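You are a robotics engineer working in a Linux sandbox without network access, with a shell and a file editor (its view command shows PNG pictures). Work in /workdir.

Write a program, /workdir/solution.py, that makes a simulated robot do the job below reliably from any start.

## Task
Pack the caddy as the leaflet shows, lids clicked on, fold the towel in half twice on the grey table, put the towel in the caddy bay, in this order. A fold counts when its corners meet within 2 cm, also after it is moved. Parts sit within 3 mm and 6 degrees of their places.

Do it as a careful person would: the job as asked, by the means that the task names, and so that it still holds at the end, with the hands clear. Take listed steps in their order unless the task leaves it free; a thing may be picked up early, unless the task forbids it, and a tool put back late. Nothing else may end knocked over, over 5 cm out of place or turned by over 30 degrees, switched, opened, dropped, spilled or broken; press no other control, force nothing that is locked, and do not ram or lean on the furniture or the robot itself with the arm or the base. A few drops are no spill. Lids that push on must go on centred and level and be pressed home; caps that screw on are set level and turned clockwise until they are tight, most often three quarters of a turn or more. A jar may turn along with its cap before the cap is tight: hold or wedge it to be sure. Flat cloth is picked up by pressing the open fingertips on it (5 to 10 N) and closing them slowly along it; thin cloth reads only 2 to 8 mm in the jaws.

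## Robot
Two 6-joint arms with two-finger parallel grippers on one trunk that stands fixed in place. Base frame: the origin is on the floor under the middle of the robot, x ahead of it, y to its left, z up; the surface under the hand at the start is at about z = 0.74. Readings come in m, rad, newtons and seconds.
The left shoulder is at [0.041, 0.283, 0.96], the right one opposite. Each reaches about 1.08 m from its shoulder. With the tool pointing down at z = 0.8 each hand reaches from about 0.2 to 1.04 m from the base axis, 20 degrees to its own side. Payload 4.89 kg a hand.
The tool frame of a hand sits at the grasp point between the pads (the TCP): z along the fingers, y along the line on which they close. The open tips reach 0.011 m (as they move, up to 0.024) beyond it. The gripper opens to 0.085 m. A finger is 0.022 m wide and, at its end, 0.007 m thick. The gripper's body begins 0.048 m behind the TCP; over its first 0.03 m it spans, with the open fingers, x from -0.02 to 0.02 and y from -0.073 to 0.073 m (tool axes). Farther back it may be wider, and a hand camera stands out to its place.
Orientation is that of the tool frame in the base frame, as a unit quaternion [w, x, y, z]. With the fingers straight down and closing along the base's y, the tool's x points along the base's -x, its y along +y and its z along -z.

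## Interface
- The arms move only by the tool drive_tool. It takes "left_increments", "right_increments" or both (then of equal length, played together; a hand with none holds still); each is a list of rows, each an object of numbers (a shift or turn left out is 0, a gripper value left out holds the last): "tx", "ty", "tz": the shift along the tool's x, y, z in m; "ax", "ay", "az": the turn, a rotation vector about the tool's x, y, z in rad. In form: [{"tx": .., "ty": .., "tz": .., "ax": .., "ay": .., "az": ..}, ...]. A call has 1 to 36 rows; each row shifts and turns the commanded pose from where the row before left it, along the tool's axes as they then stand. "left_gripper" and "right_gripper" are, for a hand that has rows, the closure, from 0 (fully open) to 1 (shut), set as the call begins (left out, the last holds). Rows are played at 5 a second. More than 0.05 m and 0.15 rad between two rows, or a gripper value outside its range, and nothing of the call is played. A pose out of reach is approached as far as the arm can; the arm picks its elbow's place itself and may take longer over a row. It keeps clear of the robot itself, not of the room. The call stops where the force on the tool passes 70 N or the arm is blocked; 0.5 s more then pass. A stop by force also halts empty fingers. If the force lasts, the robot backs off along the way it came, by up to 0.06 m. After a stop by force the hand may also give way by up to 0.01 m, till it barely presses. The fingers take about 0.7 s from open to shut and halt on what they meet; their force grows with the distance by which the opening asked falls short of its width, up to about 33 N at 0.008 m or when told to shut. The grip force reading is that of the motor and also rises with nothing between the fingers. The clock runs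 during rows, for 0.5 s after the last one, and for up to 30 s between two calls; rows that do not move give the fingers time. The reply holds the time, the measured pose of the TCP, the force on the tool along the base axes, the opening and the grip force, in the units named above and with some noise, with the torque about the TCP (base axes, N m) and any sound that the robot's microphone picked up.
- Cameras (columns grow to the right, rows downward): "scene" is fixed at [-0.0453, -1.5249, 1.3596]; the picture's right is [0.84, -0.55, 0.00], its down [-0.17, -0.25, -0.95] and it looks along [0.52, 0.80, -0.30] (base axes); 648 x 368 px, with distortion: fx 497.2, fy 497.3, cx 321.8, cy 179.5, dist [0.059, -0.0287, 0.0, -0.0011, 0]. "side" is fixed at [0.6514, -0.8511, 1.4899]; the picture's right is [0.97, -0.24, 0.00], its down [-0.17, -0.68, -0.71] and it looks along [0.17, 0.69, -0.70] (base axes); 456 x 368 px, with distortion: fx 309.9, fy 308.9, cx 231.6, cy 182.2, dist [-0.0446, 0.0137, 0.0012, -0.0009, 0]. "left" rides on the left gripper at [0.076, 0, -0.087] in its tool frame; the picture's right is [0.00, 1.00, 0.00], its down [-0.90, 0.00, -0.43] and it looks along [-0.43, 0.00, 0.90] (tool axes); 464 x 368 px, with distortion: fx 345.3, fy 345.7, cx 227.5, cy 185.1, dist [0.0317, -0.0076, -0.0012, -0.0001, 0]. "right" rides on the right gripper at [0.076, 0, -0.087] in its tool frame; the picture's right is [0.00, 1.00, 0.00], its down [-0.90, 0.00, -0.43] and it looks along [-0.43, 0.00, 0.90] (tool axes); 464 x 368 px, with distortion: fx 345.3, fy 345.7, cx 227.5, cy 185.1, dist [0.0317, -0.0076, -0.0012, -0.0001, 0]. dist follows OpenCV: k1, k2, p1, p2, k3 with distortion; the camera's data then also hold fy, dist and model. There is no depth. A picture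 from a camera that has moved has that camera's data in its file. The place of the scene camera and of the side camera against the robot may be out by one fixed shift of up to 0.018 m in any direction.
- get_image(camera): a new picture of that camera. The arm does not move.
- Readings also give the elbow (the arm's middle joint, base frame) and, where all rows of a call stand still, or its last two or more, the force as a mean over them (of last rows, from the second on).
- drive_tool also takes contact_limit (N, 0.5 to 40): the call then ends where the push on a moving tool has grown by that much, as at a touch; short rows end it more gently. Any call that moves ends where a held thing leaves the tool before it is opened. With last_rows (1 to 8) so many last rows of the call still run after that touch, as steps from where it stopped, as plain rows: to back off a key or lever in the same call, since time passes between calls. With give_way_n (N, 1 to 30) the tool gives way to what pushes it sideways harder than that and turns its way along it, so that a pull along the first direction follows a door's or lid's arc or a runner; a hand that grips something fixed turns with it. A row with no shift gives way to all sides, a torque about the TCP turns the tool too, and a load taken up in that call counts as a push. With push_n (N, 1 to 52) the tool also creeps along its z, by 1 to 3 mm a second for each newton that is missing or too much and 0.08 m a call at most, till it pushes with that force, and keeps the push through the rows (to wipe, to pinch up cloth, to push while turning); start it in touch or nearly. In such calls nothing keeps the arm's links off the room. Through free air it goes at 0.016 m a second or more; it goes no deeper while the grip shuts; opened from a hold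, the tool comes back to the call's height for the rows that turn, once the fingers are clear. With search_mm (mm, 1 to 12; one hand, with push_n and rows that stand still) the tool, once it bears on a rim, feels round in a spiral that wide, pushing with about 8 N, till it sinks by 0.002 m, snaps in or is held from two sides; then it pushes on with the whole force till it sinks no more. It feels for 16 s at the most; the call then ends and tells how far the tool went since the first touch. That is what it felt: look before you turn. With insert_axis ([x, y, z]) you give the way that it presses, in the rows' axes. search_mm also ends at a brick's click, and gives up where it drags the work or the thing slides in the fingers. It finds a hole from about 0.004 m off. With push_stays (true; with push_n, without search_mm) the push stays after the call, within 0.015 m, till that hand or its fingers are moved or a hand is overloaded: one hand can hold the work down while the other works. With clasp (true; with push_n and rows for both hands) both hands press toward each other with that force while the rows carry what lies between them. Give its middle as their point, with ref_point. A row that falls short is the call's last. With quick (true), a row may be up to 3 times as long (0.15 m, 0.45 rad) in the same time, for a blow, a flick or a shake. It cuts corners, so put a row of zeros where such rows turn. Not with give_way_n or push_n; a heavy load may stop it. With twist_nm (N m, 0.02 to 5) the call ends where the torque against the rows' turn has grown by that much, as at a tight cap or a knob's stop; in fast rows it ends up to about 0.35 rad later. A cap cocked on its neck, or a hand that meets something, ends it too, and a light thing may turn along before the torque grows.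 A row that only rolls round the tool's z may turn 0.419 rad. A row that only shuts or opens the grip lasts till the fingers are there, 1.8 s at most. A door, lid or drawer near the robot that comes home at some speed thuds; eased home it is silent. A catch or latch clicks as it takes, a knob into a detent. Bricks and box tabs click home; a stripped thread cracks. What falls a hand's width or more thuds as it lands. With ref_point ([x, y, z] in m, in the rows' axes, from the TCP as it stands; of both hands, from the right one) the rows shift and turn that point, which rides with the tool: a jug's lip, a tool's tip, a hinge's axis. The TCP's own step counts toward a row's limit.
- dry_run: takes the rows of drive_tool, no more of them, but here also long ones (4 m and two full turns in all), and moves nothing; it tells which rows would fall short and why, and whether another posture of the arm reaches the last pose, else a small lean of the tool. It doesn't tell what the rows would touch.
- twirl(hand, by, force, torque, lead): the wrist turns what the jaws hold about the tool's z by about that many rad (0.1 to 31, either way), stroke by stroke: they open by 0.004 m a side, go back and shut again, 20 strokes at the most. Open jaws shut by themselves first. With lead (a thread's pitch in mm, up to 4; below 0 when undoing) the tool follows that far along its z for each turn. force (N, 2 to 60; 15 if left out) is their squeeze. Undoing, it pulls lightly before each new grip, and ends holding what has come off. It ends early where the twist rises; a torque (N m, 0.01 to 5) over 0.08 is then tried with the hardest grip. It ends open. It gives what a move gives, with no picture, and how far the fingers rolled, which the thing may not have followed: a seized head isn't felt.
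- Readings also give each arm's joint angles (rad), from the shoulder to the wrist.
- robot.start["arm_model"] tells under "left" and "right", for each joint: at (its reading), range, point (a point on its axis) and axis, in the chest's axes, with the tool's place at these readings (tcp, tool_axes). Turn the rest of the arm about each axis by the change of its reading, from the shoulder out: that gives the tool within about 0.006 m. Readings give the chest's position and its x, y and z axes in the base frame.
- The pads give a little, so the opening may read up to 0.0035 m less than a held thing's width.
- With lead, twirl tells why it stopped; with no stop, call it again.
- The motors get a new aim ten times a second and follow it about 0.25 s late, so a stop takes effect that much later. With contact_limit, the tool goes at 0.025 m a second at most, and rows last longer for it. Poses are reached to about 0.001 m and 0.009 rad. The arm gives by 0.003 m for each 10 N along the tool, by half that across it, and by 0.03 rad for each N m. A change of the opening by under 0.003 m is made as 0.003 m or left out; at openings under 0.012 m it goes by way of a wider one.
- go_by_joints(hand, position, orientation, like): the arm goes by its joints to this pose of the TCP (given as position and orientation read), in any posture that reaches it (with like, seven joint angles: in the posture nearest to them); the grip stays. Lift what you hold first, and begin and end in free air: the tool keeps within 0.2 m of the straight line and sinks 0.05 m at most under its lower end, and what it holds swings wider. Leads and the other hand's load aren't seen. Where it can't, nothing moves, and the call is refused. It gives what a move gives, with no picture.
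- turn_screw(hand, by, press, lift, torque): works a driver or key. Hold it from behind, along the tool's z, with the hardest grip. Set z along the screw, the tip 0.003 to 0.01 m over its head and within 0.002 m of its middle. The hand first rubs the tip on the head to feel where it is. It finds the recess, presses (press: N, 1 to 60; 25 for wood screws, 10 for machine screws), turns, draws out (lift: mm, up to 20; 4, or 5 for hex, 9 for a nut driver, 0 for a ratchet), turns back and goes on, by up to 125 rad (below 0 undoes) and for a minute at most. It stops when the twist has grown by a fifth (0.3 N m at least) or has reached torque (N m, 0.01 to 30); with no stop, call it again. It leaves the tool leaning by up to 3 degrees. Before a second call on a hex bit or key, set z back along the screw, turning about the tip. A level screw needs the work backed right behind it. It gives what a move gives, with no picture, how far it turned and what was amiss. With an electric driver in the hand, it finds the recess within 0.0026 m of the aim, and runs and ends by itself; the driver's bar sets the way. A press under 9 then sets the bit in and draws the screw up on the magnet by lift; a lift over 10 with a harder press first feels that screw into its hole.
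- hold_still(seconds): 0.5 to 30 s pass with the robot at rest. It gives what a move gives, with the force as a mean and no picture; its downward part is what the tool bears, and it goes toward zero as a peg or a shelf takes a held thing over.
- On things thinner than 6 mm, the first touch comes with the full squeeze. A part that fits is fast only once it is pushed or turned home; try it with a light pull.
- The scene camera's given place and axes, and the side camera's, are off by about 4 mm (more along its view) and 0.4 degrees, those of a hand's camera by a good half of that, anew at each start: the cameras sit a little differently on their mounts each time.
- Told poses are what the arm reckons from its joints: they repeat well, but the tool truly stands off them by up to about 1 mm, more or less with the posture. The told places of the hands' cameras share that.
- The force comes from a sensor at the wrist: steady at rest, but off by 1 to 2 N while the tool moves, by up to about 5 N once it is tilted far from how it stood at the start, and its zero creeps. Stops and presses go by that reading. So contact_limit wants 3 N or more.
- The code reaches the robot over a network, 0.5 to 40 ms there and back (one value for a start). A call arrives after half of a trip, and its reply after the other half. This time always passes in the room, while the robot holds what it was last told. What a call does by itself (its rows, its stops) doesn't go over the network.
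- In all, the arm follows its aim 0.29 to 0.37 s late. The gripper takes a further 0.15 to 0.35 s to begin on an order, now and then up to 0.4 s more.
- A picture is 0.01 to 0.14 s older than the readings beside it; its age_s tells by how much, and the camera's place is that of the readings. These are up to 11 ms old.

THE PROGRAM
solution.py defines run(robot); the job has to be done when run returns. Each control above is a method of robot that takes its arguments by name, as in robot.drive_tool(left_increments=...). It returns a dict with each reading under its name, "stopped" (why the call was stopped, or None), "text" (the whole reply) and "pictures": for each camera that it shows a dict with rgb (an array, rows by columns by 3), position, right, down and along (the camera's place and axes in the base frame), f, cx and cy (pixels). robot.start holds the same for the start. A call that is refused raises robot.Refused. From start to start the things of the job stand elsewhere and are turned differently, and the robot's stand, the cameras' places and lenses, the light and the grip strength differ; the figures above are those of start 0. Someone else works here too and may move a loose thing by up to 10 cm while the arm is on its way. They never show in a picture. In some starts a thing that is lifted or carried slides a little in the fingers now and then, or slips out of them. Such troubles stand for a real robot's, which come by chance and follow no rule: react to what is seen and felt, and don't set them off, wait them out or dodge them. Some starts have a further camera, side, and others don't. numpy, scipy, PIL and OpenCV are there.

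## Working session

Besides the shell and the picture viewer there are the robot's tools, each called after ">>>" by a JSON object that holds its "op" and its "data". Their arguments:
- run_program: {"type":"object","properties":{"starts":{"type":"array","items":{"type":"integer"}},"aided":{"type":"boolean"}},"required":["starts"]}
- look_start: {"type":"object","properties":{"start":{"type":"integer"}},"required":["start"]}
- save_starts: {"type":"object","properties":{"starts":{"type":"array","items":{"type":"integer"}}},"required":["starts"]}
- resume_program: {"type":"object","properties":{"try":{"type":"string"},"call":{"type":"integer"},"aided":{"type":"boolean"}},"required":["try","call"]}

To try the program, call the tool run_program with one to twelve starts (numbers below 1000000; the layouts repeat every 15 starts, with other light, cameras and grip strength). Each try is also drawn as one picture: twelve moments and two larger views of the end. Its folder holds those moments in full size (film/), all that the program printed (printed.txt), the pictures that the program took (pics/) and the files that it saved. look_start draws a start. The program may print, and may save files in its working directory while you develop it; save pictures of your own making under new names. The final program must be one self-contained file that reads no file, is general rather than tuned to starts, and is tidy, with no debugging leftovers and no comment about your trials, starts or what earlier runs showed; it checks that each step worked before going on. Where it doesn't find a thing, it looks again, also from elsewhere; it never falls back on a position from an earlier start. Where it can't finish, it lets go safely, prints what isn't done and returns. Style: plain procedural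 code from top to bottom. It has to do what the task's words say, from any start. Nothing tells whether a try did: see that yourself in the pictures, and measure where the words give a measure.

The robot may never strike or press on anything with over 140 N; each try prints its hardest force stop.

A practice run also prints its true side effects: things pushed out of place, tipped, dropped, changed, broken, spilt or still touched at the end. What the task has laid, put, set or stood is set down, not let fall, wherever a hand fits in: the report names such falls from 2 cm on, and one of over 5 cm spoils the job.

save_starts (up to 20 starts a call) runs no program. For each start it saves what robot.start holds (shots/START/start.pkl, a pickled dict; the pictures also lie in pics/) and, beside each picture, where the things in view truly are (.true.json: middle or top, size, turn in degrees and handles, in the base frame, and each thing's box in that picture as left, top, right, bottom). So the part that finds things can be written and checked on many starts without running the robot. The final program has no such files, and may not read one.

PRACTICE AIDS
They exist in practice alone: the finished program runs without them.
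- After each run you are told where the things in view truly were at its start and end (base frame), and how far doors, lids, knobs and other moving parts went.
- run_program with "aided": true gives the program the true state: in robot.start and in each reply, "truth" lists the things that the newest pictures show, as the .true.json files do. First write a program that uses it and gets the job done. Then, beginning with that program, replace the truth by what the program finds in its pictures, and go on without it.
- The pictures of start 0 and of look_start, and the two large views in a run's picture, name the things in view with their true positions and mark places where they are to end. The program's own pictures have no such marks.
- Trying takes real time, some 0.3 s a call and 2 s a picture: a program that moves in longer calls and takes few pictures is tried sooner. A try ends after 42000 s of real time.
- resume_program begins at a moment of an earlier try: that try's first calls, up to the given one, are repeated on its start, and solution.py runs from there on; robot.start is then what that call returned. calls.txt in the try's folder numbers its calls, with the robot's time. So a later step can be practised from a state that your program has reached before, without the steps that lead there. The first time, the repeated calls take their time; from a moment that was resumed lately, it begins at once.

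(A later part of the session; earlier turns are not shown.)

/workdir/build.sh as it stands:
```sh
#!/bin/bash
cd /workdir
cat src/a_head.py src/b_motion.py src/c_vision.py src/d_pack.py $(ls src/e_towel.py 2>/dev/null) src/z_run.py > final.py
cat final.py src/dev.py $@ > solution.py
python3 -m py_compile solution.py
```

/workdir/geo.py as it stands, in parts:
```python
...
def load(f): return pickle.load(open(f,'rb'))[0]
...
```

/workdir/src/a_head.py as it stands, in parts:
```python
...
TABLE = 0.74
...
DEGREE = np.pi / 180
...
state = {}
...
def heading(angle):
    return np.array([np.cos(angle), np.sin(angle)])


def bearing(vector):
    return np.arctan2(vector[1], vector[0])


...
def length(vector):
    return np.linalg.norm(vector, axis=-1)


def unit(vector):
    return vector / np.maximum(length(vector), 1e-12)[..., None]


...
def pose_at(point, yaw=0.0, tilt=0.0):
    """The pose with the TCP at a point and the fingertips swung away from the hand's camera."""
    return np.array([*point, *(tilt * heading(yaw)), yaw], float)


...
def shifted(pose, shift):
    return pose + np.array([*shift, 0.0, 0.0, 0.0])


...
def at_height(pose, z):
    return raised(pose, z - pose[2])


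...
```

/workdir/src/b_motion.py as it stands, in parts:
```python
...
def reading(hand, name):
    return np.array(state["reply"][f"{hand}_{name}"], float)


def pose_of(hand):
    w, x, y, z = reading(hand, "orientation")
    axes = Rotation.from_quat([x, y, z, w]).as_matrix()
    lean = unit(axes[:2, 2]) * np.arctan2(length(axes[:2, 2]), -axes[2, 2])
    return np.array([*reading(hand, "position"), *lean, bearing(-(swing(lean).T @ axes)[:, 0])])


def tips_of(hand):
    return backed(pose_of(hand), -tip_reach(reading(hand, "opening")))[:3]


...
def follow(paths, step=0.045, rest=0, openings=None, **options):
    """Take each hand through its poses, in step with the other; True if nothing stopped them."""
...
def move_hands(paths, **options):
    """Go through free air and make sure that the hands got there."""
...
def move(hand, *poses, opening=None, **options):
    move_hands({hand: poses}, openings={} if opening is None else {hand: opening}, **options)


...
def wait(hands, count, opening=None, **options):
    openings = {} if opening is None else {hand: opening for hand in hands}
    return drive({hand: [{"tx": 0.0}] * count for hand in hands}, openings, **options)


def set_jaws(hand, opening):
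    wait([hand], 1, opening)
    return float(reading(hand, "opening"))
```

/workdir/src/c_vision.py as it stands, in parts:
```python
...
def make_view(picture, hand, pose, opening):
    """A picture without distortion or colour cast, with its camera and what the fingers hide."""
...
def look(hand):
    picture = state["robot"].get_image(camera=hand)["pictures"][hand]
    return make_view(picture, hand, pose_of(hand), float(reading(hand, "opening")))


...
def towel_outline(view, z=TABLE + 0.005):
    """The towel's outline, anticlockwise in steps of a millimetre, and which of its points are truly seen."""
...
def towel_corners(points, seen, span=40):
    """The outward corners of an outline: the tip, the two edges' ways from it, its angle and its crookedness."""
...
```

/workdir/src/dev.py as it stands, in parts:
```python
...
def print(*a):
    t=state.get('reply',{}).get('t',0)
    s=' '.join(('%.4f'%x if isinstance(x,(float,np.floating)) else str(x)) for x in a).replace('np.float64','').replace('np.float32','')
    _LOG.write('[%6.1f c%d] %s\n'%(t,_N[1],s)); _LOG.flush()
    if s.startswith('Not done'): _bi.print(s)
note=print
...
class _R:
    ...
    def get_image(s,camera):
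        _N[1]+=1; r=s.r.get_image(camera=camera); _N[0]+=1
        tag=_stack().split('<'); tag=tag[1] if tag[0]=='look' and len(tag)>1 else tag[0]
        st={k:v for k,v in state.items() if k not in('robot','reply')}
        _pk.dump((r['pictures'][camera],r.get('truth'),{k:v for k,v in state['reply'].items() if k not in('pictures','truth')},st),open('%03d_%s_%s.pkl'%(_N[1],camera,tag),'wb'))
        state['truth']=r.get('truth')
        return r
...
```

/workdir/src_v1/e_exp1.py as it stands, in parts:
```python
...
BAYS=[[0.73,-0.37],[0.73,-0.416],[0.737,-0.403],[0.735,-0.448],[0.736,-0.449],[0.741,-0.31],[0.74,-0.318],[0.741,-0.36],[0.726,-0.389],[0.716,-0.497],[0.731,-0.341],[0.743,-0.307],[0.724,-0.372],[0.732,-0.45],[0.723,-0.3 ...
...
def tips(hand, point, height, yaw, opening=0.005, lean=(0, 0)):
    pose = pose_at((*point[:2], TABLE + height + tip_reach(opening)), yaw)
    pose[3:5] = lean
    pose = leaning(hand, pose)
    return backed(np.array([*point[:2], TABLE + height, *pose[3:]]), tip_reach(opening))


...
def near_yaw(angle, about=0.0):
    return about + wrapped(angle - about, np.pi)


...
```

View /workdir/start0/pics/000_side.png

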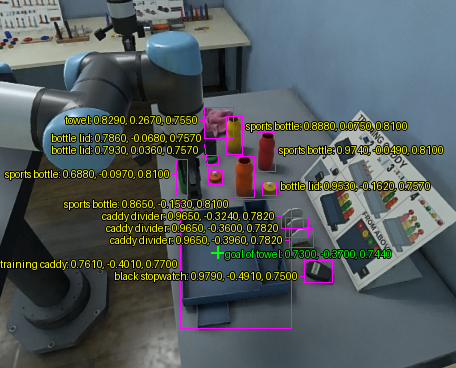

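```bash
cd /workdir && cp src/e_towel.py src_v1/e_exp1.py && cat > src/x3.py <<'EOF'

# ---- pinch experiment on the exposed corner
def tw(cam):
    r = state["robot"].get_image(camera=cam)
    t = [x for x in r["truth"] if x["name"] == "towel"]
    if t: state["tw"] = t[0]
    return np.array(state["tw"]["own_corners"]), make_view(r["pictures"][cam], cam, pose_of(cam), float(reading(cam, "opening")))

# closing (0 = along long edge b, 90 = along short edge a, 45 diagonal, -45 across), a, b, opening, steps
D = 0.7071
TR = [
 [(45, 12*D, 12*D, 42, 3), (0, 8, 10, 42, 3), (90, 33, 10, 42, 3), (-45, 15*D, 15*D, 42, 3)],
 [(45, 20*D, 20*D, 42, 3), (0, 16, 10, 42, 3), (90, 10, 8, 42, 3), (-45, 25*D, 25*D, 42, 3)],
 [(45, 28*D, 28*D, 42, 3), (0, 25, 10, 42, 3), (90, 10, 16, 42, 3), (-45, 47*D, 47*D, 42, 3)],
 [(45, 5*D, 5*D, 42, 3), (0, 33, 10, 42, 3), (90, 10, 25, 42, 3), (45, 35*D, 35*D, 42, 1)],
 [(45, 45*D, 45*D, 42, 3), (0, 2, 10, 42, 3), (90, 10, 33, 42, 3), (45, 12*D, 12*D, 42, 1)],
 [(45, 35*D, 35*D, 60, 3), (0, 42, 10, 42, 3), (90, 10, 42, 42, 3), (0, 10, 10, 42, 1)],
 [(45, 20*D, 20*D, 60, 3), (0, 8, 22, 60, 3), (90, 22, 16, 60, 3), (0, 33, 33, 42, 1)],
 [(0, 16, 22, 60, 3), (90, 22, 8, 60, 3), (0, 8, 33, 42, 3), (45, 20*D, 20*D, 42, 1)],
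 [(0, 33, 22, 60, 3), (90, 22, 33, 60, 3), (0, 16, 33, 42, 3), (45, 8*D, 8*D, 30, 2)],
 [(0, 33, 33, 42, 3), (90, 33, 8, 42, 3), (45, 55*D, 55*D, 42, 3), (0, 8, 5, 30, 2)],
 [(90, 33, 16, 42, 3), (0, 16, 48, 60, 3), (45, 12*D, 12*D, 42, 3), (90, 5, 8, 30, 2)],
 [(90, 33, 33, 42, 3), (0, 16, 28, 76, 4), (45, 28*D, 28*D, 76, 4), (-45, 35*D, 35*D, 70, 4)],
]
def pack():
    for t in state['robot'].start['truth']:
        if t['name']=='caddy bay': state['bay0']=np.array(t['top'][:2])
        if t['name']=='towel': state['tw']=t
def do_towel():
    k = int(np.argmin(length(np.array(BAYS) - state["bay0"])))
    A = np.array(state["tw"]["own_corners"])[3, :2]
    spy = pose_at((A[0] - 0.11, A[1] - 0.13, 0.84), 50 * DEGREE, 42 * DEGREE)
    move_hands({"left": [pose_at((*A, 1.0), -np.pi / 2), pose_at((*A, 0.86), -np.pi / 2)], "right": [pose_at((0.5, -0.15, 1.05), 0.5, 0.4), at_height(shifted(spy, (0, -0.1, 0)), 0.95)]}, rest=1)
    move("right", spy)
    for closing, a, b, w, steps in TR[k % 12]:
        c, view = tw("left")
        try:
            cs = towel_corners(*towel_outline(view, TABLE + 0.004))
            corner = min(cs, key=lambda q: length(q["tip"] - c[3, :2]))
        except Exception as e:
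            note("no corner", e); break
        ways = corner["ways"]
        d = unit(ways.sum(0))
        long_first = ways[0] @ unit(c[0, :2] - c[3, :2]) - ways[0] @ unit(c[2, :2] - c[3, :2]) > ways[1] @ unit(c[0, :2] - c[3, :2]) - ways[1] @ unit(c[2, :2] - c[3, :2])
        eb, ea = heading(bearing(d) + np.pi / 4), heading(bearing(d) - np.pi / 4)
        A = c[3, :2]
        note("TRIAL", (closing, round(a), round(b), w, steps), "A", c[3], "seen", (corner["tip"] - A) * 1000, "angle", corner["angle"] / DEGREE, "eb", eb, "to0", unit(c[0, :2] - A))
        p = A + (a * ea + b * eb) / 1000
        way = np.cos(closing * DEGREE) * eb + np.sin(closing * DEGREE) * ea
        yaw = near_yaw(bearing(way) - np.pi / 2, -75 * DEGREE)
        w /= 1000
        state["held"] = None
        move("left", tips("left", p, 0.04, yaw, w), tips("left", p, 0.007, yaw, w), opening=w)
        wait(["left"], 7, push_n=7)
        z0 = tips_of("left")[2]
        for width in np.linspace(w, 0, steps + 1)[1:]:
            wait(["left"], 2, width, push_n=7)
        o1, t1 = float(reading("left", "opening")), tips_of("left")
        c1, _ = tw("right")
        follow({"left": [tips("left", p, 0.05, yaw)]}, step=0.02)
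        c2, _ = tw("right"); look("left")
        t2 = tips_of("left")
        loc = lambda q, t: np.round([(q - t)[:2] @ ea * 1000, (q - t)[:2] @ eb * 1000, (q - t)[2] * 1000])
        note("RESULT", (closing, round(a), round(b), round(w * 1000), steps), "z", z0, t1[2], "open", o1, float(reading("left", "opening")), "corner-tips closed", loc(c1[3], t1), "lifted", loc(c2[3], t2))
        q = p - 0.006 * d
        follow({"left": [tips("left", q - 0.004 * d, 0.02, yaw), tips("left", q, 0.005, yaw)]}, step=0.025, contact_limit=6)
        set_jaws("left", 0.045)
        move("left", tips("left", q, 0.03, yaw, 0.045), pose_at((*A, 0.86), near_yaw(-np.pi / 2, yaw)), opening=0.085 if False else None)
        set_jaws("left", 0.085)
    c, view = tw("left")
    note("END", c[3])
EOF
./build.sh src/x3.py && python3 - <<'EOF'
import json,numpy as np
for s in range(12):
    T=json.load(open(f'/workdir/shots/{s}/pics/000_scene.true.json'))['things']
    t=[x for x in T if x['name']=='towel'][0]; c=np.array(t['own_corners'])
    print(s,c[3],np.round(np.degrees([np.arctan2(*(c[i]-c[3])[1::-1]) for i in (0,1,2)])))
EOF
```

```text
0 [0.671 0.371 0.743] [ -5. -36. -52.]
1 [0.642 0.351 0.743] [ -4. -36. -65.]
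2 [0.688 0.36  0.743] [  1. -32. -42.]
3 [0.65  0.316 0.743] [  3. -30. -41.]
4 [0.619 0.255 0.743] [  1. -31. -47.]
5 [0.622 0.431 0.743] [  5. -30. -62.]
6 [0.639 0.424 0.743] [  0. -32. -61.]
7 [0.656 0.398 0.743] [-10. -41. -49.]
8 [0.618 0.298 0.743] [  4. -28. -49.]
9 [0.622 0.268 0.743] [  1. -32. -51.]
10 [0.61  0.401 0.743] [ 13. -21. -26.]
11 [0.651 0.443 0.743] [ 12. -19. -42.]
```

>>> {"op": "run_program", "data": {"starts": [0,1,2,3,4,5,6,7,8,9,10,11], "aided": true}}

```text
start 0: the program ran to its end; ended at 90 s after 59 calls; force stops 0; side effects: none; picture: runs/008_start0/film.png
truly, at the start (base frame, m): training caddy middle [0.761, -0.401, 0.77], turned -96.0 degrees; caddy divider middle [0.965, -0.324, 0.782], turned -90.0 degrees; caddy divider middle [0.965, -0.36, 0.782], turned -90.0 degrees; caddy divider middle [0.965, -0.396, 0.782], turned -90.0 degrees; black stopwatch middle [0.979, -0.491, 0.75], turned 51.0 degrees; sports bottle middle [0.974, -0.049, 0.81], turned -85.0 degrees; sports bottle middle [0.888, 0.075, 0.81], turned -27.0 degrees; sports bottle middle [0.688, -0.097, 0.81], turned 63.0 degrees; sports bottle middle [0.865, -0.153, 0.81], turned 165.0 degrees; bottle lid middle [0.695, 0.067, 0.757], turned -177.0 degrees; bottle lid middle [0.953, -0.162, 0.757], turned 137.0 degrees; bottle lid middle [0.793, 0.036, 0.757], turned -35.0 degrees; bottle lid middle [0.786, -0.068, 0.757], turned 29.0 degrees; towel middle [0.829, 0.267, 0.755], its own corners [[0.889, 0.351, 0.743], [0.908, 0.199, 0.743], [0.805, 0.199, 0.796], [0.671, 0.371, 0.743]], 42% lying open; grey table top [0.945, -0.125, 0.74], turned -90.0 degrees; caddy bay top [0.73, -0.37, 0.744], turned -96.0 degrees
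truly, at the end (base frame, m): training caddy middle [0.761, -0.401, 0.77], turned -96.0 degrees; caddy divider middle [0.965, -0.324, 0.782], turned -90.0 degrees; caddy divider middle [0.965, -0.36, 0.782], turned -90.0 degrees; caddy divider middle [0.965, -0.396, 0.782], turned -90.0 degrees; black stopwatch middle [0.979, -0.491, 0.75], turned 51.0 degrees; sports bottle middle [0.974, -0.049, 0.81], turned -85.0 degrees; sports bottle middle [0.888, 0.075, 0.81], turned -27.0 degrees; sports bottle middle [0.688, -0.097, 0.81], turned 63.0 degrees; sports bottle middle [0.865, -0.153, 0.81], turned 165.0 degrees; bottle lid middle [0.695, 0.067, 0.757], turned -177.0 degrees; bottle lid middle [0.953, -0.162, 0.757], turned 137.0 degrees; bottle lid middle [0.793, 0.036, 0.757], turned -35.0 degrees; bottle lid middle [0.786, -0.068, 0.757], turned 29.0 degrees; towel middle [0.808, 0.279, 0.753], its own corners [[0.889, 0.351, 0.743], [0.908, 0.199, 0.743], [0.759, 0.253, 0.754], [0.635, 0.421, 0.743]], 53% lying open; grey table top [0.945, -0.125, 0.74], turned -90.0 degrees; caddy bay top [0.73, -0.37, 0.744], turned -96.0 degrees

start 1: the program ran to its end; ended at 93 s after 59 calls; force stops 0; side effects: none; picture: runs/008_start1/film.png
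truly, at the start (base frame, m): training caddy middle [0.761, -0.446, 0.77], turned -94.0 degrees; caddy divider middle [0.965, -0.374, 0.782], turned -90.0 degrees; caddy divider middle [0.965, -0.41, 0.782], turned -90.0 degrees; caddy divider middle [0.965, -0.446, 0.782], turned -90.0 degrees; black stopwatch middle [0.991, -0.564, 0.75], turned 61.0 degrees; sports bottle middle [1.068, 0.045, 0.81], turned -91.0 degrees; sports bottle middle [1.016, -0.297, 0.81], turned 11.0 degrees; sports bottle middle [0.755, 0.022, 0.81], turned 39.0 degrees; sports bottle middle [0.969, -0.03, 0.81], turned -19.0 degrees; bottle lid middle [0.688, -0.177, 0.757], turned 40.0 degrees; bottle lid middle [0.868, -0.135, 0.757], turned -15.0 degrees; bottle lid middle [0.775, -0.079, 0.757], turned 149.0 degrees; bottle lid middle [0.83, -0.22, 0.757], turned -128.0 degrees; towel middle [0.798, 0.245, 0.756], its own corners [[0.873, 0.335, 0.746], [0.881, 0.179, 0.743], [0.746, 0.131, 0.762], [0.642, 0.351, 0.743]], 42% lying open; grey table top [0.945, -0.175, 0.74], turned -90.0 degrees; caddy bay top [0.73, -0.416, 0.744], turned -94.0 degrees
truly, at the end (base frame, m): training caddy middle [0.761, -0.446, 0.77], turned -94.0 degrees; caddy divider middle [0.965, -0.374, 0.782], turned -90.0 degrees; caddy divider middle [0.965, -0.41, 0.782], turned -90.0 degrees; caddy divider middle [0.965, -0.446, 0.782], turned -90.0 degrees; black stopwatch middle [0.991, -0.564, 0.75], turned 61.0 degrees; sports bottle middle [1.068, 0.045, 0.81], turned -91.0 degrees; sports bottle middle [1.016, -0.297, 0.81], turned 11.0 degrees; sports bottle middle [0.755, 0.022, 0.81], turned 39.0 degrees; sports bottle middle [0.969, -0.03, 0.81], turned -19.0 degrees; bottle lid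 middle [0.688, -0.177, 0.757], turned 40.0 degrees; bottle lid middle [0.868, -0.135, 0.757], turned -15.0 degrees; bottle lid middle [0.775, -0.079, 0.757], turned 149.0 degrees; bottle lid middle [0.83, -0.22, 0.757], turned -128.0 degrees; towel middle [0.768, 0.264, 0.753], its own corners [[0.877, 0.337, 0.743], [0.881, 0.179, 0.743], [0.589, 0.149, 0.743], [0.598, 0.419, 0.743]], 59% lying open; grey table top [0.945, -0.175, 0.74], turned -90.0 degrees; caddy bay top [0.73, -0.416, 0.744], turned -94.0 degrees

start 2: the program ran to its end; ended at 83 s after 59 calls; force stops 0; side effects: none; picture: runs/008_start2/film.png
truly, at the start (base frame, m): training caddy middle [0.769, -0.433, 0.77], turned -94.0 degrees; caddy divider middle [0.965, -0.324, 0.782], turned -90.0 degrees; caddy divider middle [0.965, -0.36, 0.782], turned -90.0 degrees; caddy divider middle [0.965, -0.396, 0.782], turned -90.0 degrees; black stopwatch middle [0.969, -0.593, 0.75], turned -96.0 degrees; sports bottle middle [0.823, 0.06, 0.81], turned 23.0 degrees; sports bottle middle [0.989, -0.078, 0.81], turned 22.0 degrees; sports bottle middle [0.656, -0.039, 0.81], turned -32.0 degrees; sports bottle middle [1.054, 0.056, 0.81], turned 107.0 degrees; bottle lid middle [0.668, 0.046, 0.757], turned 158.0 degrees; bottle lid middle [0.77, -0.057, 0.757], turned -74.0 degrees; bottle lid middle [0.918, -0.17, 0.757], turned -143.0 degrees; bottle lid middle [0.69, -0.134, 0.757], turned -141.0 degrees; towel middle [0.854, 0.268, 0.756], its own corners [[0.921, 0.364, 0.743], [0.934, 0.206, 0.743], [0.834, 0.229, 0.787], [0.688, 0.36, 0.743]], 41% lying open; grey table top [0.945, -0.125, 0.74], turned -90.0 degrees; caddy bay top [0.737, -0.403, 0.744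], turned -94.0 degrees
truly, at the end (base frame, m): training caddy middle [0.769, -0.433, 0.77], turned -94.0 degrees; caddy divider middle [0.965, -0.324, 0.782], turned -90.0 degrees; caddy divider middle [0.965, -0.36, 0.782], turned -90.0 degrees; caddy divider middle [0.965, -0.396, 0.782], turned -90.0 degrees; black stopwatch middle [0.969, -0.593, 0.75], turned -96.0 degrees; sports bottle middle [0.823, 0.06, 0.81], turned 23.0 degrees; sports bottle middle [0.989, -0.078, 0.81], turned 22.0 degrees; sports bottle middle [0.656, -0.039, 0.81], turned -32.0 degrees; sports bottle middle [1.054, 0.056, 0.81], turned 107.0 degrees; bottle lid middle [0.668, 0.046, 0.757], turned 158.0 degrees; bottle lid middle [0.77, -0.057, 0.757], turned -74.0 degrees; bottle lid middle [0.918, -0.17, 0.757], turned -143.0 degrees; bottle lid middle [0.69, -0.134, 0.757], turned -141.0 degrees; towel middle [0.834, 0.275, 0.754], its own corners [[0.92, 0.364, 0.743], [0.934, 0.206, 0.743], [0.786, 0.243, 0.753], [0.653, 0.406, 0.743]], 50% lying open; grey table top [0.945, -0.125, 0.74], turned -90.0 degrees; caddy bay top [0.737, -0.403, 0.744], turned -94.0 degrees

start 3: the program ran to its end; ended at 95 s after 57 calls; force stops 0; side effects: none; picture: runs/008_start3/film.png
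truly, at the start (base frame, m): training caddy middle [0.77, -0.474, 0.77], turned -87.0 degrees; caddy divider middle [0.965, -0.374, 0.782], turned -90.0 degrees; caddy divider middle [0.965, -0.41, 0.782], turned -90.0 degrees; caddy divider middle [0.965, -0.446, 0.782], turned -90.0 degrees; black stopwatch middle [0.973, -0.537, 0.75], turned 8.0 degrees; sports bottle middle [0.858, -0.23, 0.81], turned 112.0 degrees; sports bottle middle [1.034, 0.133, 0.81], turned 106.0 degrees; sports bottle middle [0.951, -0.067, 0.81], turned -102.0 degrees; sports bottle middle [0.956, -0.201, 0.81], turned -54.0 degrees; bottle lid middle [0.831, -0.035, 0.757], turned -54.0 degrees; bottle lid middle [0.725, -0.146, 0.757], turned -106.0 degrees; bottle lid middle [0.737, -0.227, 0.757], turned -169.0 degrees; bottle lid middle [0.691, -0.051, 0.757], turned -165.0 degrees; towel middle [0.816, 0.233, 0.756], its own corners [[0.888, 0.33, 0.744], [0.895, 0.172, 0.743], [0.808, 0.181, 0.785], [0.65, 0.316, 0.743]], 40% lying open; grey table top [0.945, -0.175, 0.74], turned -90.0 degrees; caddy bay top [0.735, -0.448, 0.744], turned -87.0 degrees
truly, at the end (base frame, m): training caddy middle [0.77, -0.474, 0.77], turned -87.0 degrees; caddy divider middle [0.965, -0.374, 0.782], turned -90.0 degrees; caddy divider middle [0.965, -0.41, 0.782], turned -90.0 degrees; caddy divider middle [0.965, -0.446, 0.782], turned -90.0 degrees; black stopwatch middle [0.973, -0.537, 0.75], turned 8.0 degrees; sports bottle middle [0.858, -0.23, 0.81], turned 112.0 degrees; sports bottle middle [1.034, 0.133, 0.81], turned 106.0 degrees; sports bottle middle [0.951, -0.067, 0.81], turned -102.0 degrees; sports bottle middle [0.956, -0.201, 0.81], turned -54.0 degrees; bottle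 lid middle [0.831, -0.035, 0.757], turned -54.0 degrees; bottle lid middle [0.725, -0.146, 0.757], turned -106.0 degrees; bottle lid middle [0.737, -0.227, 0.757], turned -169.0 degrees; bottle lid middle [0.691, -0.051, 0.757], turned -165.0 degrees; towel middle [0.782, 0.242, 0.754], its own corners [[0.889, 0.331, 0.743], [0.895, 0.172, 0.743], [0.745, 0.21, 0.756], [0.588, 0.358, 0.743]], 51% lying open; grey table top [0.945, -0.175, 0.74], turned -90.0 degrees; caddy bay top [0.735, -0.448, 0.744], turned -87.0 degrees

start 4: the program ran to its end; ended at 93 s after 57 calls; force stops 0; side effects: none; picture: runs/008_start4/film.png
truly, at the start (base frame, m): training caddy middle [0.77, -0.477, 0.77], turned -90.0 degrees; caddy divider middle [0.965, -0.424, 0.782], turned -90.0 degrees; caddy divider middle [0.965, -0.46, 0.782], turned -90.0 degrees; caddy divider middle [0.965, -0.496, 0.782], turned -90.0 degrees; black stopwatch middle [0.9, -0.753, 0.75], turned -17.0 degrees; sports bottle middle [0.914, -0.262, 0.81], turned -102.0 degrees; sports bottle middle [0.927, 0.035, 0.81], turned -37.0 degrees; sports bottle middle [1.006, -0.258, 0.81], turned 91.0 degrees; sports bottle middle [0.946, -0.065, 0.81], turned 97.0 degrees; bottle lid middle [0.69, -0.228, 0.757], turned 74.0 degrees; bottle lid middle [0.664, -0.039, 0.757], turned -147.0 degrees; bottle lid middle [0.849, -0.073, 0.757], turned -64.0 degrees; bottle lid middle [0.798, -0.201, 0.757], turned 117.0 degrees; towel middle [0.789, 0.163, 0.756], its own corners [[0.856, 0.258, 0.744], [0.876, 0.099, 0.743], [0.751, 0.114, 0.81], [0.619, 0.255, 0.743]], 42% lying open; grey table top [0.945, -0.225, 0.74], turned -90.0 degrees; caddy bay top [0.736, -0.449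, 0.744], turned -90.0 degrees
truly, at the end (base frame, m): training caddy middle [0.77, -0.477, 0.77], turned -90.0 degrees; caddy divider middle [0.965, -0.424, 0.782], turned -90.0 degrees; caddy divider middle [0.965, -0.46, 0.782], turned -90.0 degrees; caddy divider middle [0.965, -0.496, 0.782], turned -90.0 degrees; black stopwatch middle [0.9, -0.753, 0.75], turned -17.0 degrees; sports bottle middle [0.914, -0.262, 0.81], turned -102.0 degrees; sports bottle middle [0.927, 0.035, 0.81], turned -37.0 degrees; sports bottle middle [1.006, -0.258, 0.81], turned 91.0 degrees; sports bottle middle [0.946, -0.065, 0.81], turned 97.0 degrees; bottle lid middle [0.69, -0.228, 0.757], turned 74.0 degrees; bottle lid middle [0.664, -0.039, 0.757], turned -147.0 degrees; bottle lid middle [0.849, -0.073, 0.757], turned -64.0 degrees; bottle lid middle [0.798, -0.201, 0.757], turned 117.0 degrees; towel middle [0.759, 0.177, 0.753], its own corners [[0.858, 0.259, 0.743], [0.876, 0.099, 0.743], [0.658, 0.162, 0.753], [0.583, 0.315, 0.735]], 55% lying open; grey table top [0.945, -0.225, 0.74], turned -90.0 degrees; caddy bay top [0.736, -0.449, 0.744], turned -90.0 degrees

start 5: the program ran to its end; ended at 89 s after 57 calls; force stops 0; side effects: none; picture: runs/008_start5/film.png
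truly, at the start (base frame, m): training caddy middle [0.775, -0.338, 0.77], turned -90.0 degrees; caddy divider middle [0.965, -0.274, 0.782], turned -90.0 degrees; caddy divider middle [0.965, -0.31, 0.782], turned -90.0 degrees; caddy divider middle [0.965, -0.346, 0.782], turned -90.0 degrees; black stopwatch middle [0.81, -0.577, 0.75], turned 104.0 degrees; sports bottle middle [0.992, -0.093, 0.81], turned -69.0 degrees; sports bottle middle [0.966, 0.038, 0.81], turned -141.0 degrees; sports bottle middle [0.867, -0.088, 0.81], turned 94.0 degrees; sports bottle middle [0.706, -0.121, 0.81], turned 110.0 degrees; bottle lid middle [0.917, 0.169, 0.757], turned -11.0 degrees; bottle lid middle [0.67, 0.022, 0.757], turned 123.0 degrees; bottle lid middle [0.837, 0.047, 0.757], turned -20.0 degrees; bottle lid middle [0.78, -0.032, 0.757], turned 0.0 degrees; towel middle [0.795, 0.348, 0.756], its own corners [[0.863, 0.45, 0.744], [0.872, 0.287, 0.743], [0.744, 0.201, 0.743], [0.622, 0.431, 0.743]], 44% lying open; grey table top [0.945, -0.075, 0.74], turned -90.0 degrees; caddy bay top [0.741, -0.31, 0.744], turned -90.0 degrees
truly, at the end (base frame, m): training caddy middle [0.775, -0.338, 0.77], turned -90.0 degrees; caddy divider middle [0.965, -0.274, 0.782], turned -90.0 degrees; caddy divider middle [0.965, -0.31, 0.782], turned -90.0 degrees; caddy divider middle [0.965, -0.346, 0.782], turned -90.0 degrees; black stopwatch middle [0.81, -0.577, 0.75], turned 104.0 degrees; sports bottle middle [0.992, -0.093, 0.81], turned -69.0 degrees; sports bottle middle [0.966, 0.038, 0.81], turned -141.0 degrees; sports bottle middle [0.867, -0.088, 0.81], turned 94.0 degrees; sports bottle middle [0.706, -0.121, 0.81], turned 110.0 degrees; bottle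 lid middle [0.917, 0.169, 0.757], turned -11.0 degrees; bottle lid middle [0.67, 0.022, 0.757], turned 123.0 degrees; bottle lid middle [0.837, 0.047, 0.757], turned -20.0 degrees; bottle lid middle [0.78, -0.032, 0.757], turned 0.0 degrees; towel middle [0.765, 0.366, 0.75], its own corners [[0.883, 0.456, 0.743], [0.871, 0.287, 0.743], [0.606, 0.216, 0.743], [0.576, 0.489, 0.724]], 66% lying open; grey table top [0.945, -0.075, 0.74], turned -90.0 degrees; caddy bay top [0.741, -0.31, 0.744], turned -90.0 degrees

start 6: the program ran to its end; ended at 83 s after 57 calls; force stops 0; side effects: none; picture: runs/008_start6/film.png
truly, at the start (base frame, m): training caddy middle [0.772, -0.348, 0.77], turned -94.0 degrees; caddy divider middle [0.965, -0.274, 0.782], turned -90.0 degrees; caddy divider middle [0.965, -0.31, 0.782], turned -90.0 degrees; caddy divider middle [0.965, -0.346, 0.782], turned -90.0 degrees; black stopwatch middle [0.953, -0.59, 0.75], turned -3.0 degrees; sports bottle middle [1.012, 0.07, 0.81], turned -44.0 degrees; sports bottle middle [0.914, -0.092, 0.81], turned 47.0 degrees; sports bottle middle [0.979, -0.201, 0.81], turned 172.0 degrees; sports bottle middle [0.688, 0.011, 0.81], turned 40.0 degrees; bottle lid middle [0.724, 0.114, 0.757], turned -177.0 degrees; bottle lid middle [0.793, -0.117, 0.757], turned -37.0 degrees; bottle lid middle [0.775, -0.014, 0.757], turned 73.0 degrees; bottle lid middle [0.676, -0.087, 0.757], turned -128.0 degrees; towel middle [0.806, 0.329, 0.756], its own corners [[0.876, 0.424, 0.743], [0.89, 0.267, 0.742], [0.762, 0.206, 0.76], [0.639, 0.424, 0.743]], 43% lying open; grey table top [0.945, -0.075, 0.74], turned -90.0 degrees; caddy bay top [0.74, -0.318, 0.744],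 turned -94.0 degrees
truly, at the end (base frame, m): training caddy middle [0.772, -0.348, 0.77], turned -94.0 degrees; caddy divider middle [0.965, -0.274, 0.782], turned -90.0 degrees; caddy divider middle [0.965, -0.31, 0.782], turned -90.0 degrees; caddy divider middle [0.965, -0.346, 0.782], turned -90.0 degrees; black stopwatch middle [0.953, -0.59, 0.75], turned -3.0 degrees; sports bottle middle [1.012, 0.07, 0.81], turned -44.0 degrees; sports bottle middle [0.914, -0.092, 0.81], turned 47.0 degrees; sports bottle middle [0.979, -0.201, 0.81], turned 172.0 degrees; sports bottle middle [0.688, 0.011, 0.81], turned 40.0 degrees; bottle lid middle [0.724, 0.114, 0.757], turned -177.0 degrees; bottle lid middle [0.793, -0.117, 0.757], turned -37.0 degrees; bottle lid middle [0.775, -0.014, 0.757], turned 73.0 degrees; bottle lid middle [0.676, -0.087, 0.757], turned -128.0 degrees; towel middle [0.766, 0.353, 0.751], its own corners [[0.876, 0.424, 0.743], [0.893, 0.266, 0.743], [0.585, 0.226, 0.742], [0.585, 0.501, 0.742]], 64% lying open; grey table top [0.945, -0.075, 0.74], turned -90.0 degrees; caddy bay top [0.74, -0.318, 0.744], turned -94.0 degrees

start 7: the program ran to its end; ended at 82 s after 57 calls; force stops 0; side effects: none; picture: runs/008_start7/film.png
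truly, at the start (base frame, m): training caddy middle [0.775, -0.387, 0.77], turned -90.0 degrees; caddy divider middle [0.965, -0.324, 0.782], turned -90.0 degrees; caddy divider middle [0.965, -0.36, 0.782], turned -90.0 degrees; caddy divider middle [0.965, -0.396, 0.782], turned -90.0 degrees; black stopwatch middle [0.981, -0.551, 0.75], turned 24.0 degrees; sports bottle middle [0.862, -0.067, 0.81], turned -95.0 degrees; sports bottle middle [0.851, 0.055, 0.81], turned 44.0 degrees; sports bottle middle [0.785, -0.167, 0.81], turned -14.0 degrees; sports bottle middle [1.007, -0.167, 0.81], turned -51.0 degrees; bottle lid middle [0.705, -0.159, 0.757], turned 174.0 degrees; bottle lid middle [0.972, -0.04, 0.757], turned 36.0 degrees; bottle lid middle [0.725, 0.085, 0.757], turned 111.0 degrees; bottle lid middle [0.721, -0.075, 0.757], turned -37.0 degrees; towel middle [0.804, 0.278, 0.756], its own corners [[0.889, 0.358, 0.743], [0.885, 0.196, 0.743], [0.785, 0.249, 0.786], [0.656, 0.398, 0.743]], 39% lying open; grey table top [0.945, -0.125, 0.74], turned -90.0 degrees; caddy bay top [0.741, -0.36, 0.744], turned -90.0 degrees
truly, at the end (base frame, m): training caddy middle [0.775, -0.387, 0.77], turned -90.0 degrees; caddy divider middle [0.965, -0.324, 0.782], turned -90.0 degrees; caddy divider middle [0.965, -0.36, 0.782], turned -90.0 degrees; caddy divider middle [0.965, -0.396, 0.782], turned -90.0 degrees; black stopwatch middle [0.981, -0.551, 0.75], turned 24.0 degrees; sports bottle middle [0.862, -0.067, 0.81], turned -95.0 degrees; sports bottle middle [0.851, 0.055, 0.81], turned 44.0 degrees; sports bottle middle [0.785, -0.167, 0.81], turned -14.0 degrees; sports bottle middle [1.007, -0.167, 0.81], turned -51.0 degrees; bottle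 lid middle [0.705, -0.159, 0.757], turned 174.0 degrees; bottle lid middle [0.972, -0.04, 0.757], turned 36.0 degrees; bottle lid middle [0.725, 0.085, 0.757], turned 111.0 degrees; bottle lid middle [0.721, -0.075, 0.757], turned -37.0 degrees; towel middle [0.778, 0.302, 0.752], its own corners [[0.891, 0.357, 0.743], [0.887, 0.196, 0.743], [0.722, 0.295, 0.756], [0.615, 0.456, 0.743]], 56% lying open; grey table top [0.945, -0.125, 0.74], turned -90.0 degrees; caddy bay top [0.741, -0.36, 0.744], turned -90.0 degrees

start 8: the program ran to its end; ended at 85 s after 58 calls; force stops 0; side effects: none; picture: runs/008_start8/film.png
truly, at the start (base frame, m): training caddy middle [0.758, -0.419, 0.77], turned -94.0 degrees; caddy divider middle [0.965, -0.374, 0.782], turned -90.0 degrees; caddy divider middle [0.965, -0.41, 0.782], turned -90.0 degrees; caddy divider middle [0.965, -0.446, 0.782], turned -90.0 degrees; black stopwatch middle [0.969, -0.577, 0.75], turned -159.0 degrees; sports bottle middle [1.054, -0.116, 0.81], turned 69.0 degrees; sports bottle middle [0.78, -0.167, 0.81], turned 89.0 degrees; sports bottle middle [0.988, -0.225, 0.81], turned -112.0 degrees; sports bottle middle [0.814, 0.048, 0.81], turned -127.0 degrees; bottle lid middle [1.032, -0.007, 0.757], turned 54.0 degrees; bottle lid middle [0.912, -0.074, 0.757], turned 152.0 degrees; bottle lid middle [0.712, -0.088, 0.757], turned -63.0 degrees; bottle lid middle [0.657, -0.198, 0.757], turned 26.0 degrees; towel middle [0.79, 0.216, 0.757], its own corners [[0.853, 0.314, 0.743], [0.873, 0.16, 0.742], [0.771, 0.123, 0.783], [0.618, 0.298, 0.743]], 41% lying open; grey table top [0.945, -0.175, 0.74], turned -90.0 degrees; caddy bay top [0.726, -0.389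, 0.744], turned -94.0 degrees
truly, at the end (base frame, m): training caddy middle [0.758, -0.419, 0.77], turned -94.0 degrees; caddy divider middle [0.965, -0.374, 0.782], turned -90.0 degrees; caddy divider middle [0.965, -0.41, 0.782], turned -90.0 degrees; caddy divider middle [0.965, -0.446, 0.782], turned -90.0 degrees; black stopwatch middle [0.969, -0.577, 0.75], turned -159.0 degrees; sports bottle middle [1.054, -0.116, 0.81], turned 69.0 degrees; sports bottle middle [0.78, -0.167, 0.81], turned 89.0 degrees; sports bottle middle [0.988, -0.225, 0.81], turned -112.0 degrees; sports bottle middle [0.814, 0.048, 0.81], turned -127.0 degrees; bottle lid middle [1.032, -0.007, 0.757], turned 54.0 degrees; bottle lid middle [0.912, -0.074, 0.757], turned 152.0 degrees; bottle lid middle [0.712, -0.088, 0.757], turned -63.0 degrees; bottle lid middle [0.657, -0.198, 0.757], turned 26.0 degrees; towel middle [0.756, 0.232, 0.751], its own corners [[0.853, 0.314, 0.743], [0.867, 0.151, 0.743], [0.579, 0.105, 0.734], [0.579, 0.378, 0.739]], 63% lying open; grey table top [0.945, -0.175, 0.74], turned -90.0 degrees; caddy bay top [0.726, -0.389, 0.744], turned -94.0 degrees

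start 9: the program ran to its end; ended at 86 s after 58 calls; force stops 0; side effects: none; picture: runs/008_start9/film.png
truly, at the start (base frame, m): training caddy middle [0.75, -0.524, 0.77], turned -89.0 degrees; caddy divider middle [0.965, -0.424, 0.782], turned -90.0 degrees; caddy divider middle [0.965, -0.46, 0.782], turned -90.0 degrees; caddy divider middle [0.965, -0.496, 0.782], turned -90.0 degrees; black stopwatch middle [0.886, -0.768, 0.75], turned 74.0 degrees; sports bottle middle [0.857, -0.064, 0.81], turned 41.0 degrees; sports bottle middle [0.923, -0.272, 0.81], turned -129.0 degrees; sports bottle middle [0.995, -0.119, 0.81], turned -101.0 degrees; sports bottle middle [1.016, 0.011, 0.81], turned -29.0 degrees; bottle lid middle [0.723, -0.012, 0.757], turned -169.0 degrees; bottle lid middle [0.73, -0.138, 0.757], turned 172.0 degrees; bottle lid middle [0.823, -0.276, 0.757], turned -6.0 degrees; bottle lid middle [0.652, -0.223, 0.757], turned -81.0 degrees; towel middle [0.788, 0.179, 0.757], its own corners [[0.855, 0.273, 0.744], [0.87, 0.116, 0.742], [0.766, 0.089, 0.79], [0.622, 0.268, 0.743]], 41% lying open; caddy bay top [0.716, -0.497, 0.744], turned -89.0 degrees
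truly, at the end (base frame, m): training caddy middle [0.75, -0.524, 0.77], turned -89.0 degrees; caddy divider middle [0.965, -0.424, 0.782], turned -90.0 degrees; caddy divider middle [0.965, -0.46, 0.782], turned -90.0 degrees; caddy divider middle [0.965, -0.496, 0.782], turned -90.0 degrees; black stopwatch middle [0.886, -0.768, 0.75], turned 74.0 degrees; sports bottle middle [0.857, -0.064, 0.81], turned 41.0 degrees; sports bottle middle [0.923, -0.272, 0.81], turned -129.0 degrees; sports bottle middle [0.995, -0.119, 0.81], turned -101.0 degrees; sports bottle middle [1.016, 0.011, 0.81], turned -29.0 degrees; bottle lid middle [0.723, -0.012, 0.757], turned -169.0 degrees; bottle lid middle [0.73, -0.138, 0.757], turned 172.0 degrees; bottle lid middle [0.823, -0.276, 0.757], turned -6.0 degrees; bottle lid middle [0.652, -0.223, 0.757], turned -81.0 degrees; towel middle [0.767, 0.188, 0.753], its own corners [[0.855, 0.273, 0.743], [0.87, 0.116, 0.742], [0.601, 0.056, 0.743], [0.602, 0.331, 0.745]], 58% lying open; caddy bay top [0.716, -0.497, 0.744], turned -89.0 degrees

start 10: the program ran to its end; ended at 84 s after 58 calls; force stops 0; side effects: none; picture: runs/008_start10/film.png
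truly, at the start (base frame, m): training caddy middle [0.764, -0.369, 0.77], turned -91.0 degrees; caddy divider middle [0.965, -0.274, 0.782], turned -90.0 degrees; caddy divider middle [0.965, -0.31, 0.782], turned -90.0 degrees; caddy divider middle [0.965, -0.346, 0.782], turned -90.0 degrees; black stopwatch middle [0.961, -0.438, 0.75], turned -22.0 degrees; sports bottle middle [0.864, -0.087, 0.81], turned 76.0 degrees; sports bottle middle [0.869, 0.178, 0.81], turned -94.0 degrees; sports bottle middle [1.033, 0.131, 0.81], turned 143.0 degrees; sports bottle middle [0.851, 0.008, 0.81], turned -10.0 degrees; bottle lid middle [0.733, -0.129, 0.757], turned 131.0 degrees; bottle lid middle [0.732, 0.019, 0.757], turned -66.0 degrees; bottle lid middle [0.952, -0.117, 0.757], turned -127.0 degrees; bottle lid middle [0.967, 0.042, 0.757], turned -169.0 degrees; towel middle [0.797, 0.349, 0.756], its own corners [[0.842, 0.454, 0.743], [0.896, 0.293, 0.743], [0.783, 0.316, 0.778], [0.61, 0.401, 0.743]], 42% lying open; grey table top [0.945, -0.075, 0.74], turned -90.0 degrees; caddy bay top [0.731, -0.341, 0.744], turned -91.0 degrees
truly, at the end (base frame, m): training caddy middle [0.764, -0.369, 0.77], turned -91.0 degrees; caddy divider middle [0.965, -0.274, 0.782], turned -90.0 degrees; caddy divider middle [0.965, -0.31, 0.782], turned -90.0 degrees; caddy divider middle [0.965, -0.346, 0.782], turned -90.0 degrees; black stopwatch middle [0.961, -0.438, 0.75], turned -22.0 degrees; sports bottle middle [0.864, -0.087, 0.81], turned 76.0 degrees; sports bottle middle [0.869, 0.178, 0.81], turned -94.0 degrees; sports bottle middle [1.033, 0.131, 0.81], turned 143.0 degrees; sports bottle middle [0.851, 0.008, 0.81], turned -10.0 degrees; bottle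 lid middle [0.733, -0.129, 0.757], turned 131.0 degrees; bottle lid middle [0.732, 0.019, 0.757], turned -66.0 degrees; bottle lid middle [0.952, -0.117, 0.757], turned -127.0 degrees; bottle lid middle [0.967, 0.042, 0.757], turned -169.0 degrees; towel middle [0.772, 0.355, 0.753], its own corners [[0.842, 0.454, 0.743], [0.897, 0.293, 0.743], [0.702, 0.321, 0.753], [0.57, 0.435, 0.721]], 53% lying open; grey table top [0.945, -0.075, 0.74], turned -90.0 degrees; caddy bay top [0.731, -0.341, 0.744], turned -91.0 degrees

start 11: the program ran to its end; ended at 92 s after 62 calls; force stops 0; side effects: none; picture: runs/008_start11/film.png
truly, at the start (base frame, m): training caddy middle [0.778, -0.333, 0.77], turned -88.0 degrees; caddy divider middle [0.965, -0.224, 0.782], turned -90.0 degrees; caddy divider middle [0.965, -0.26, 0.782], turned -90.0 degrees; caddy divider middle [0.965, -0.296, 0.782], turned -90.0 degrees; black stopwatch middle [0.886, -0.586, 0.75], turned -71.0 degrees; sports bottle middle [0.977, -0.112, 0.81], turned -65.0 degrees; sports bottle middle [0.662, 0.051, 0.81], turned -147.0 degrees; sports bottle middle [0.831, 0.045, 0.81], turned -83.0 degrees; sports bottle middle [0.963, 0.119, 0.81], turned -25.0 degrees; bottle lid middle [0.842, 0.18, 0.757], turned 168.0 degrees; bottle lid middle [0.788, -0.094, 0.757], turned -141.0 degrees; bottle lid middle [0.693, 0.184, 0.757], turned -128.0 degrees; bottle lid middle [0.879, -0.054, 0.757], turned 169.0 degrees; towel middle [0.835, 0.397, 0.757], its own corners [[0.86, 0.486, 0.743], [0.942, 0.344, 0.746], [0.829, 0.284, 0.783], [0.651, 0.443, 0.743]], 40% lying open; grey table top [0.945, -0.025, 0.74], turned -90.0 degrees; caddy bay top [0.743,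 -0.307, 0.744], turned -88.0 degrees
truly, at the end (base frame, m): training caddy middle [0.778, -0.333, 0.77], turned -88.0 degrees; caddy divider middle [0.965, -0.224, 0.782], turned -90.0 degrees; caddy divider middle [0.965, -0.26, 0.782], turned -90.0 degrees; caddy divider middle [0.965, -0.296, 0.782], turned -90.0 degrees; black stopwatch middle [0.886, -0.586, 0.75], turned -71.0 degrees; sports bottle middle [0.977, -0.112, 0.81], turned -65.0 degrees; sports bottle middle [0.662, 0.051, 0.81], turned -147.0 degrees; sports bottle middle [0.831, 0.045, 0.81], turned -83.0 degrees; sports bottle middle [0.963, 0.119, 0.81], turned -25.0 degrees; bottle lid middle [0.842, 0.18, 0.757], turned 168.0 degrees; bottle lid middle [0.788, -0.094, 0.757], turned -141.0 degrees; bottle lid middle [0.693, 0.184, 0.757], turned -128.0 degrees; bottle lid middle [0.879, -0.054, 0.757], turned 169.0 degrees; towel middle [0.787, 0.412, 0.75], its own corners [[0.86, 0.488, 0.743], [0.942, 0.342, 0.743], [0.629, 0.258, 0.743], [0.583, 0.523, 0.739]], 64% lying open; grey table top [0.945, -0.025, 0.74], turned -90.0 degrees; caddy bay top [0.743, -0.307, 0.744], turned -88.0 degrees
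```

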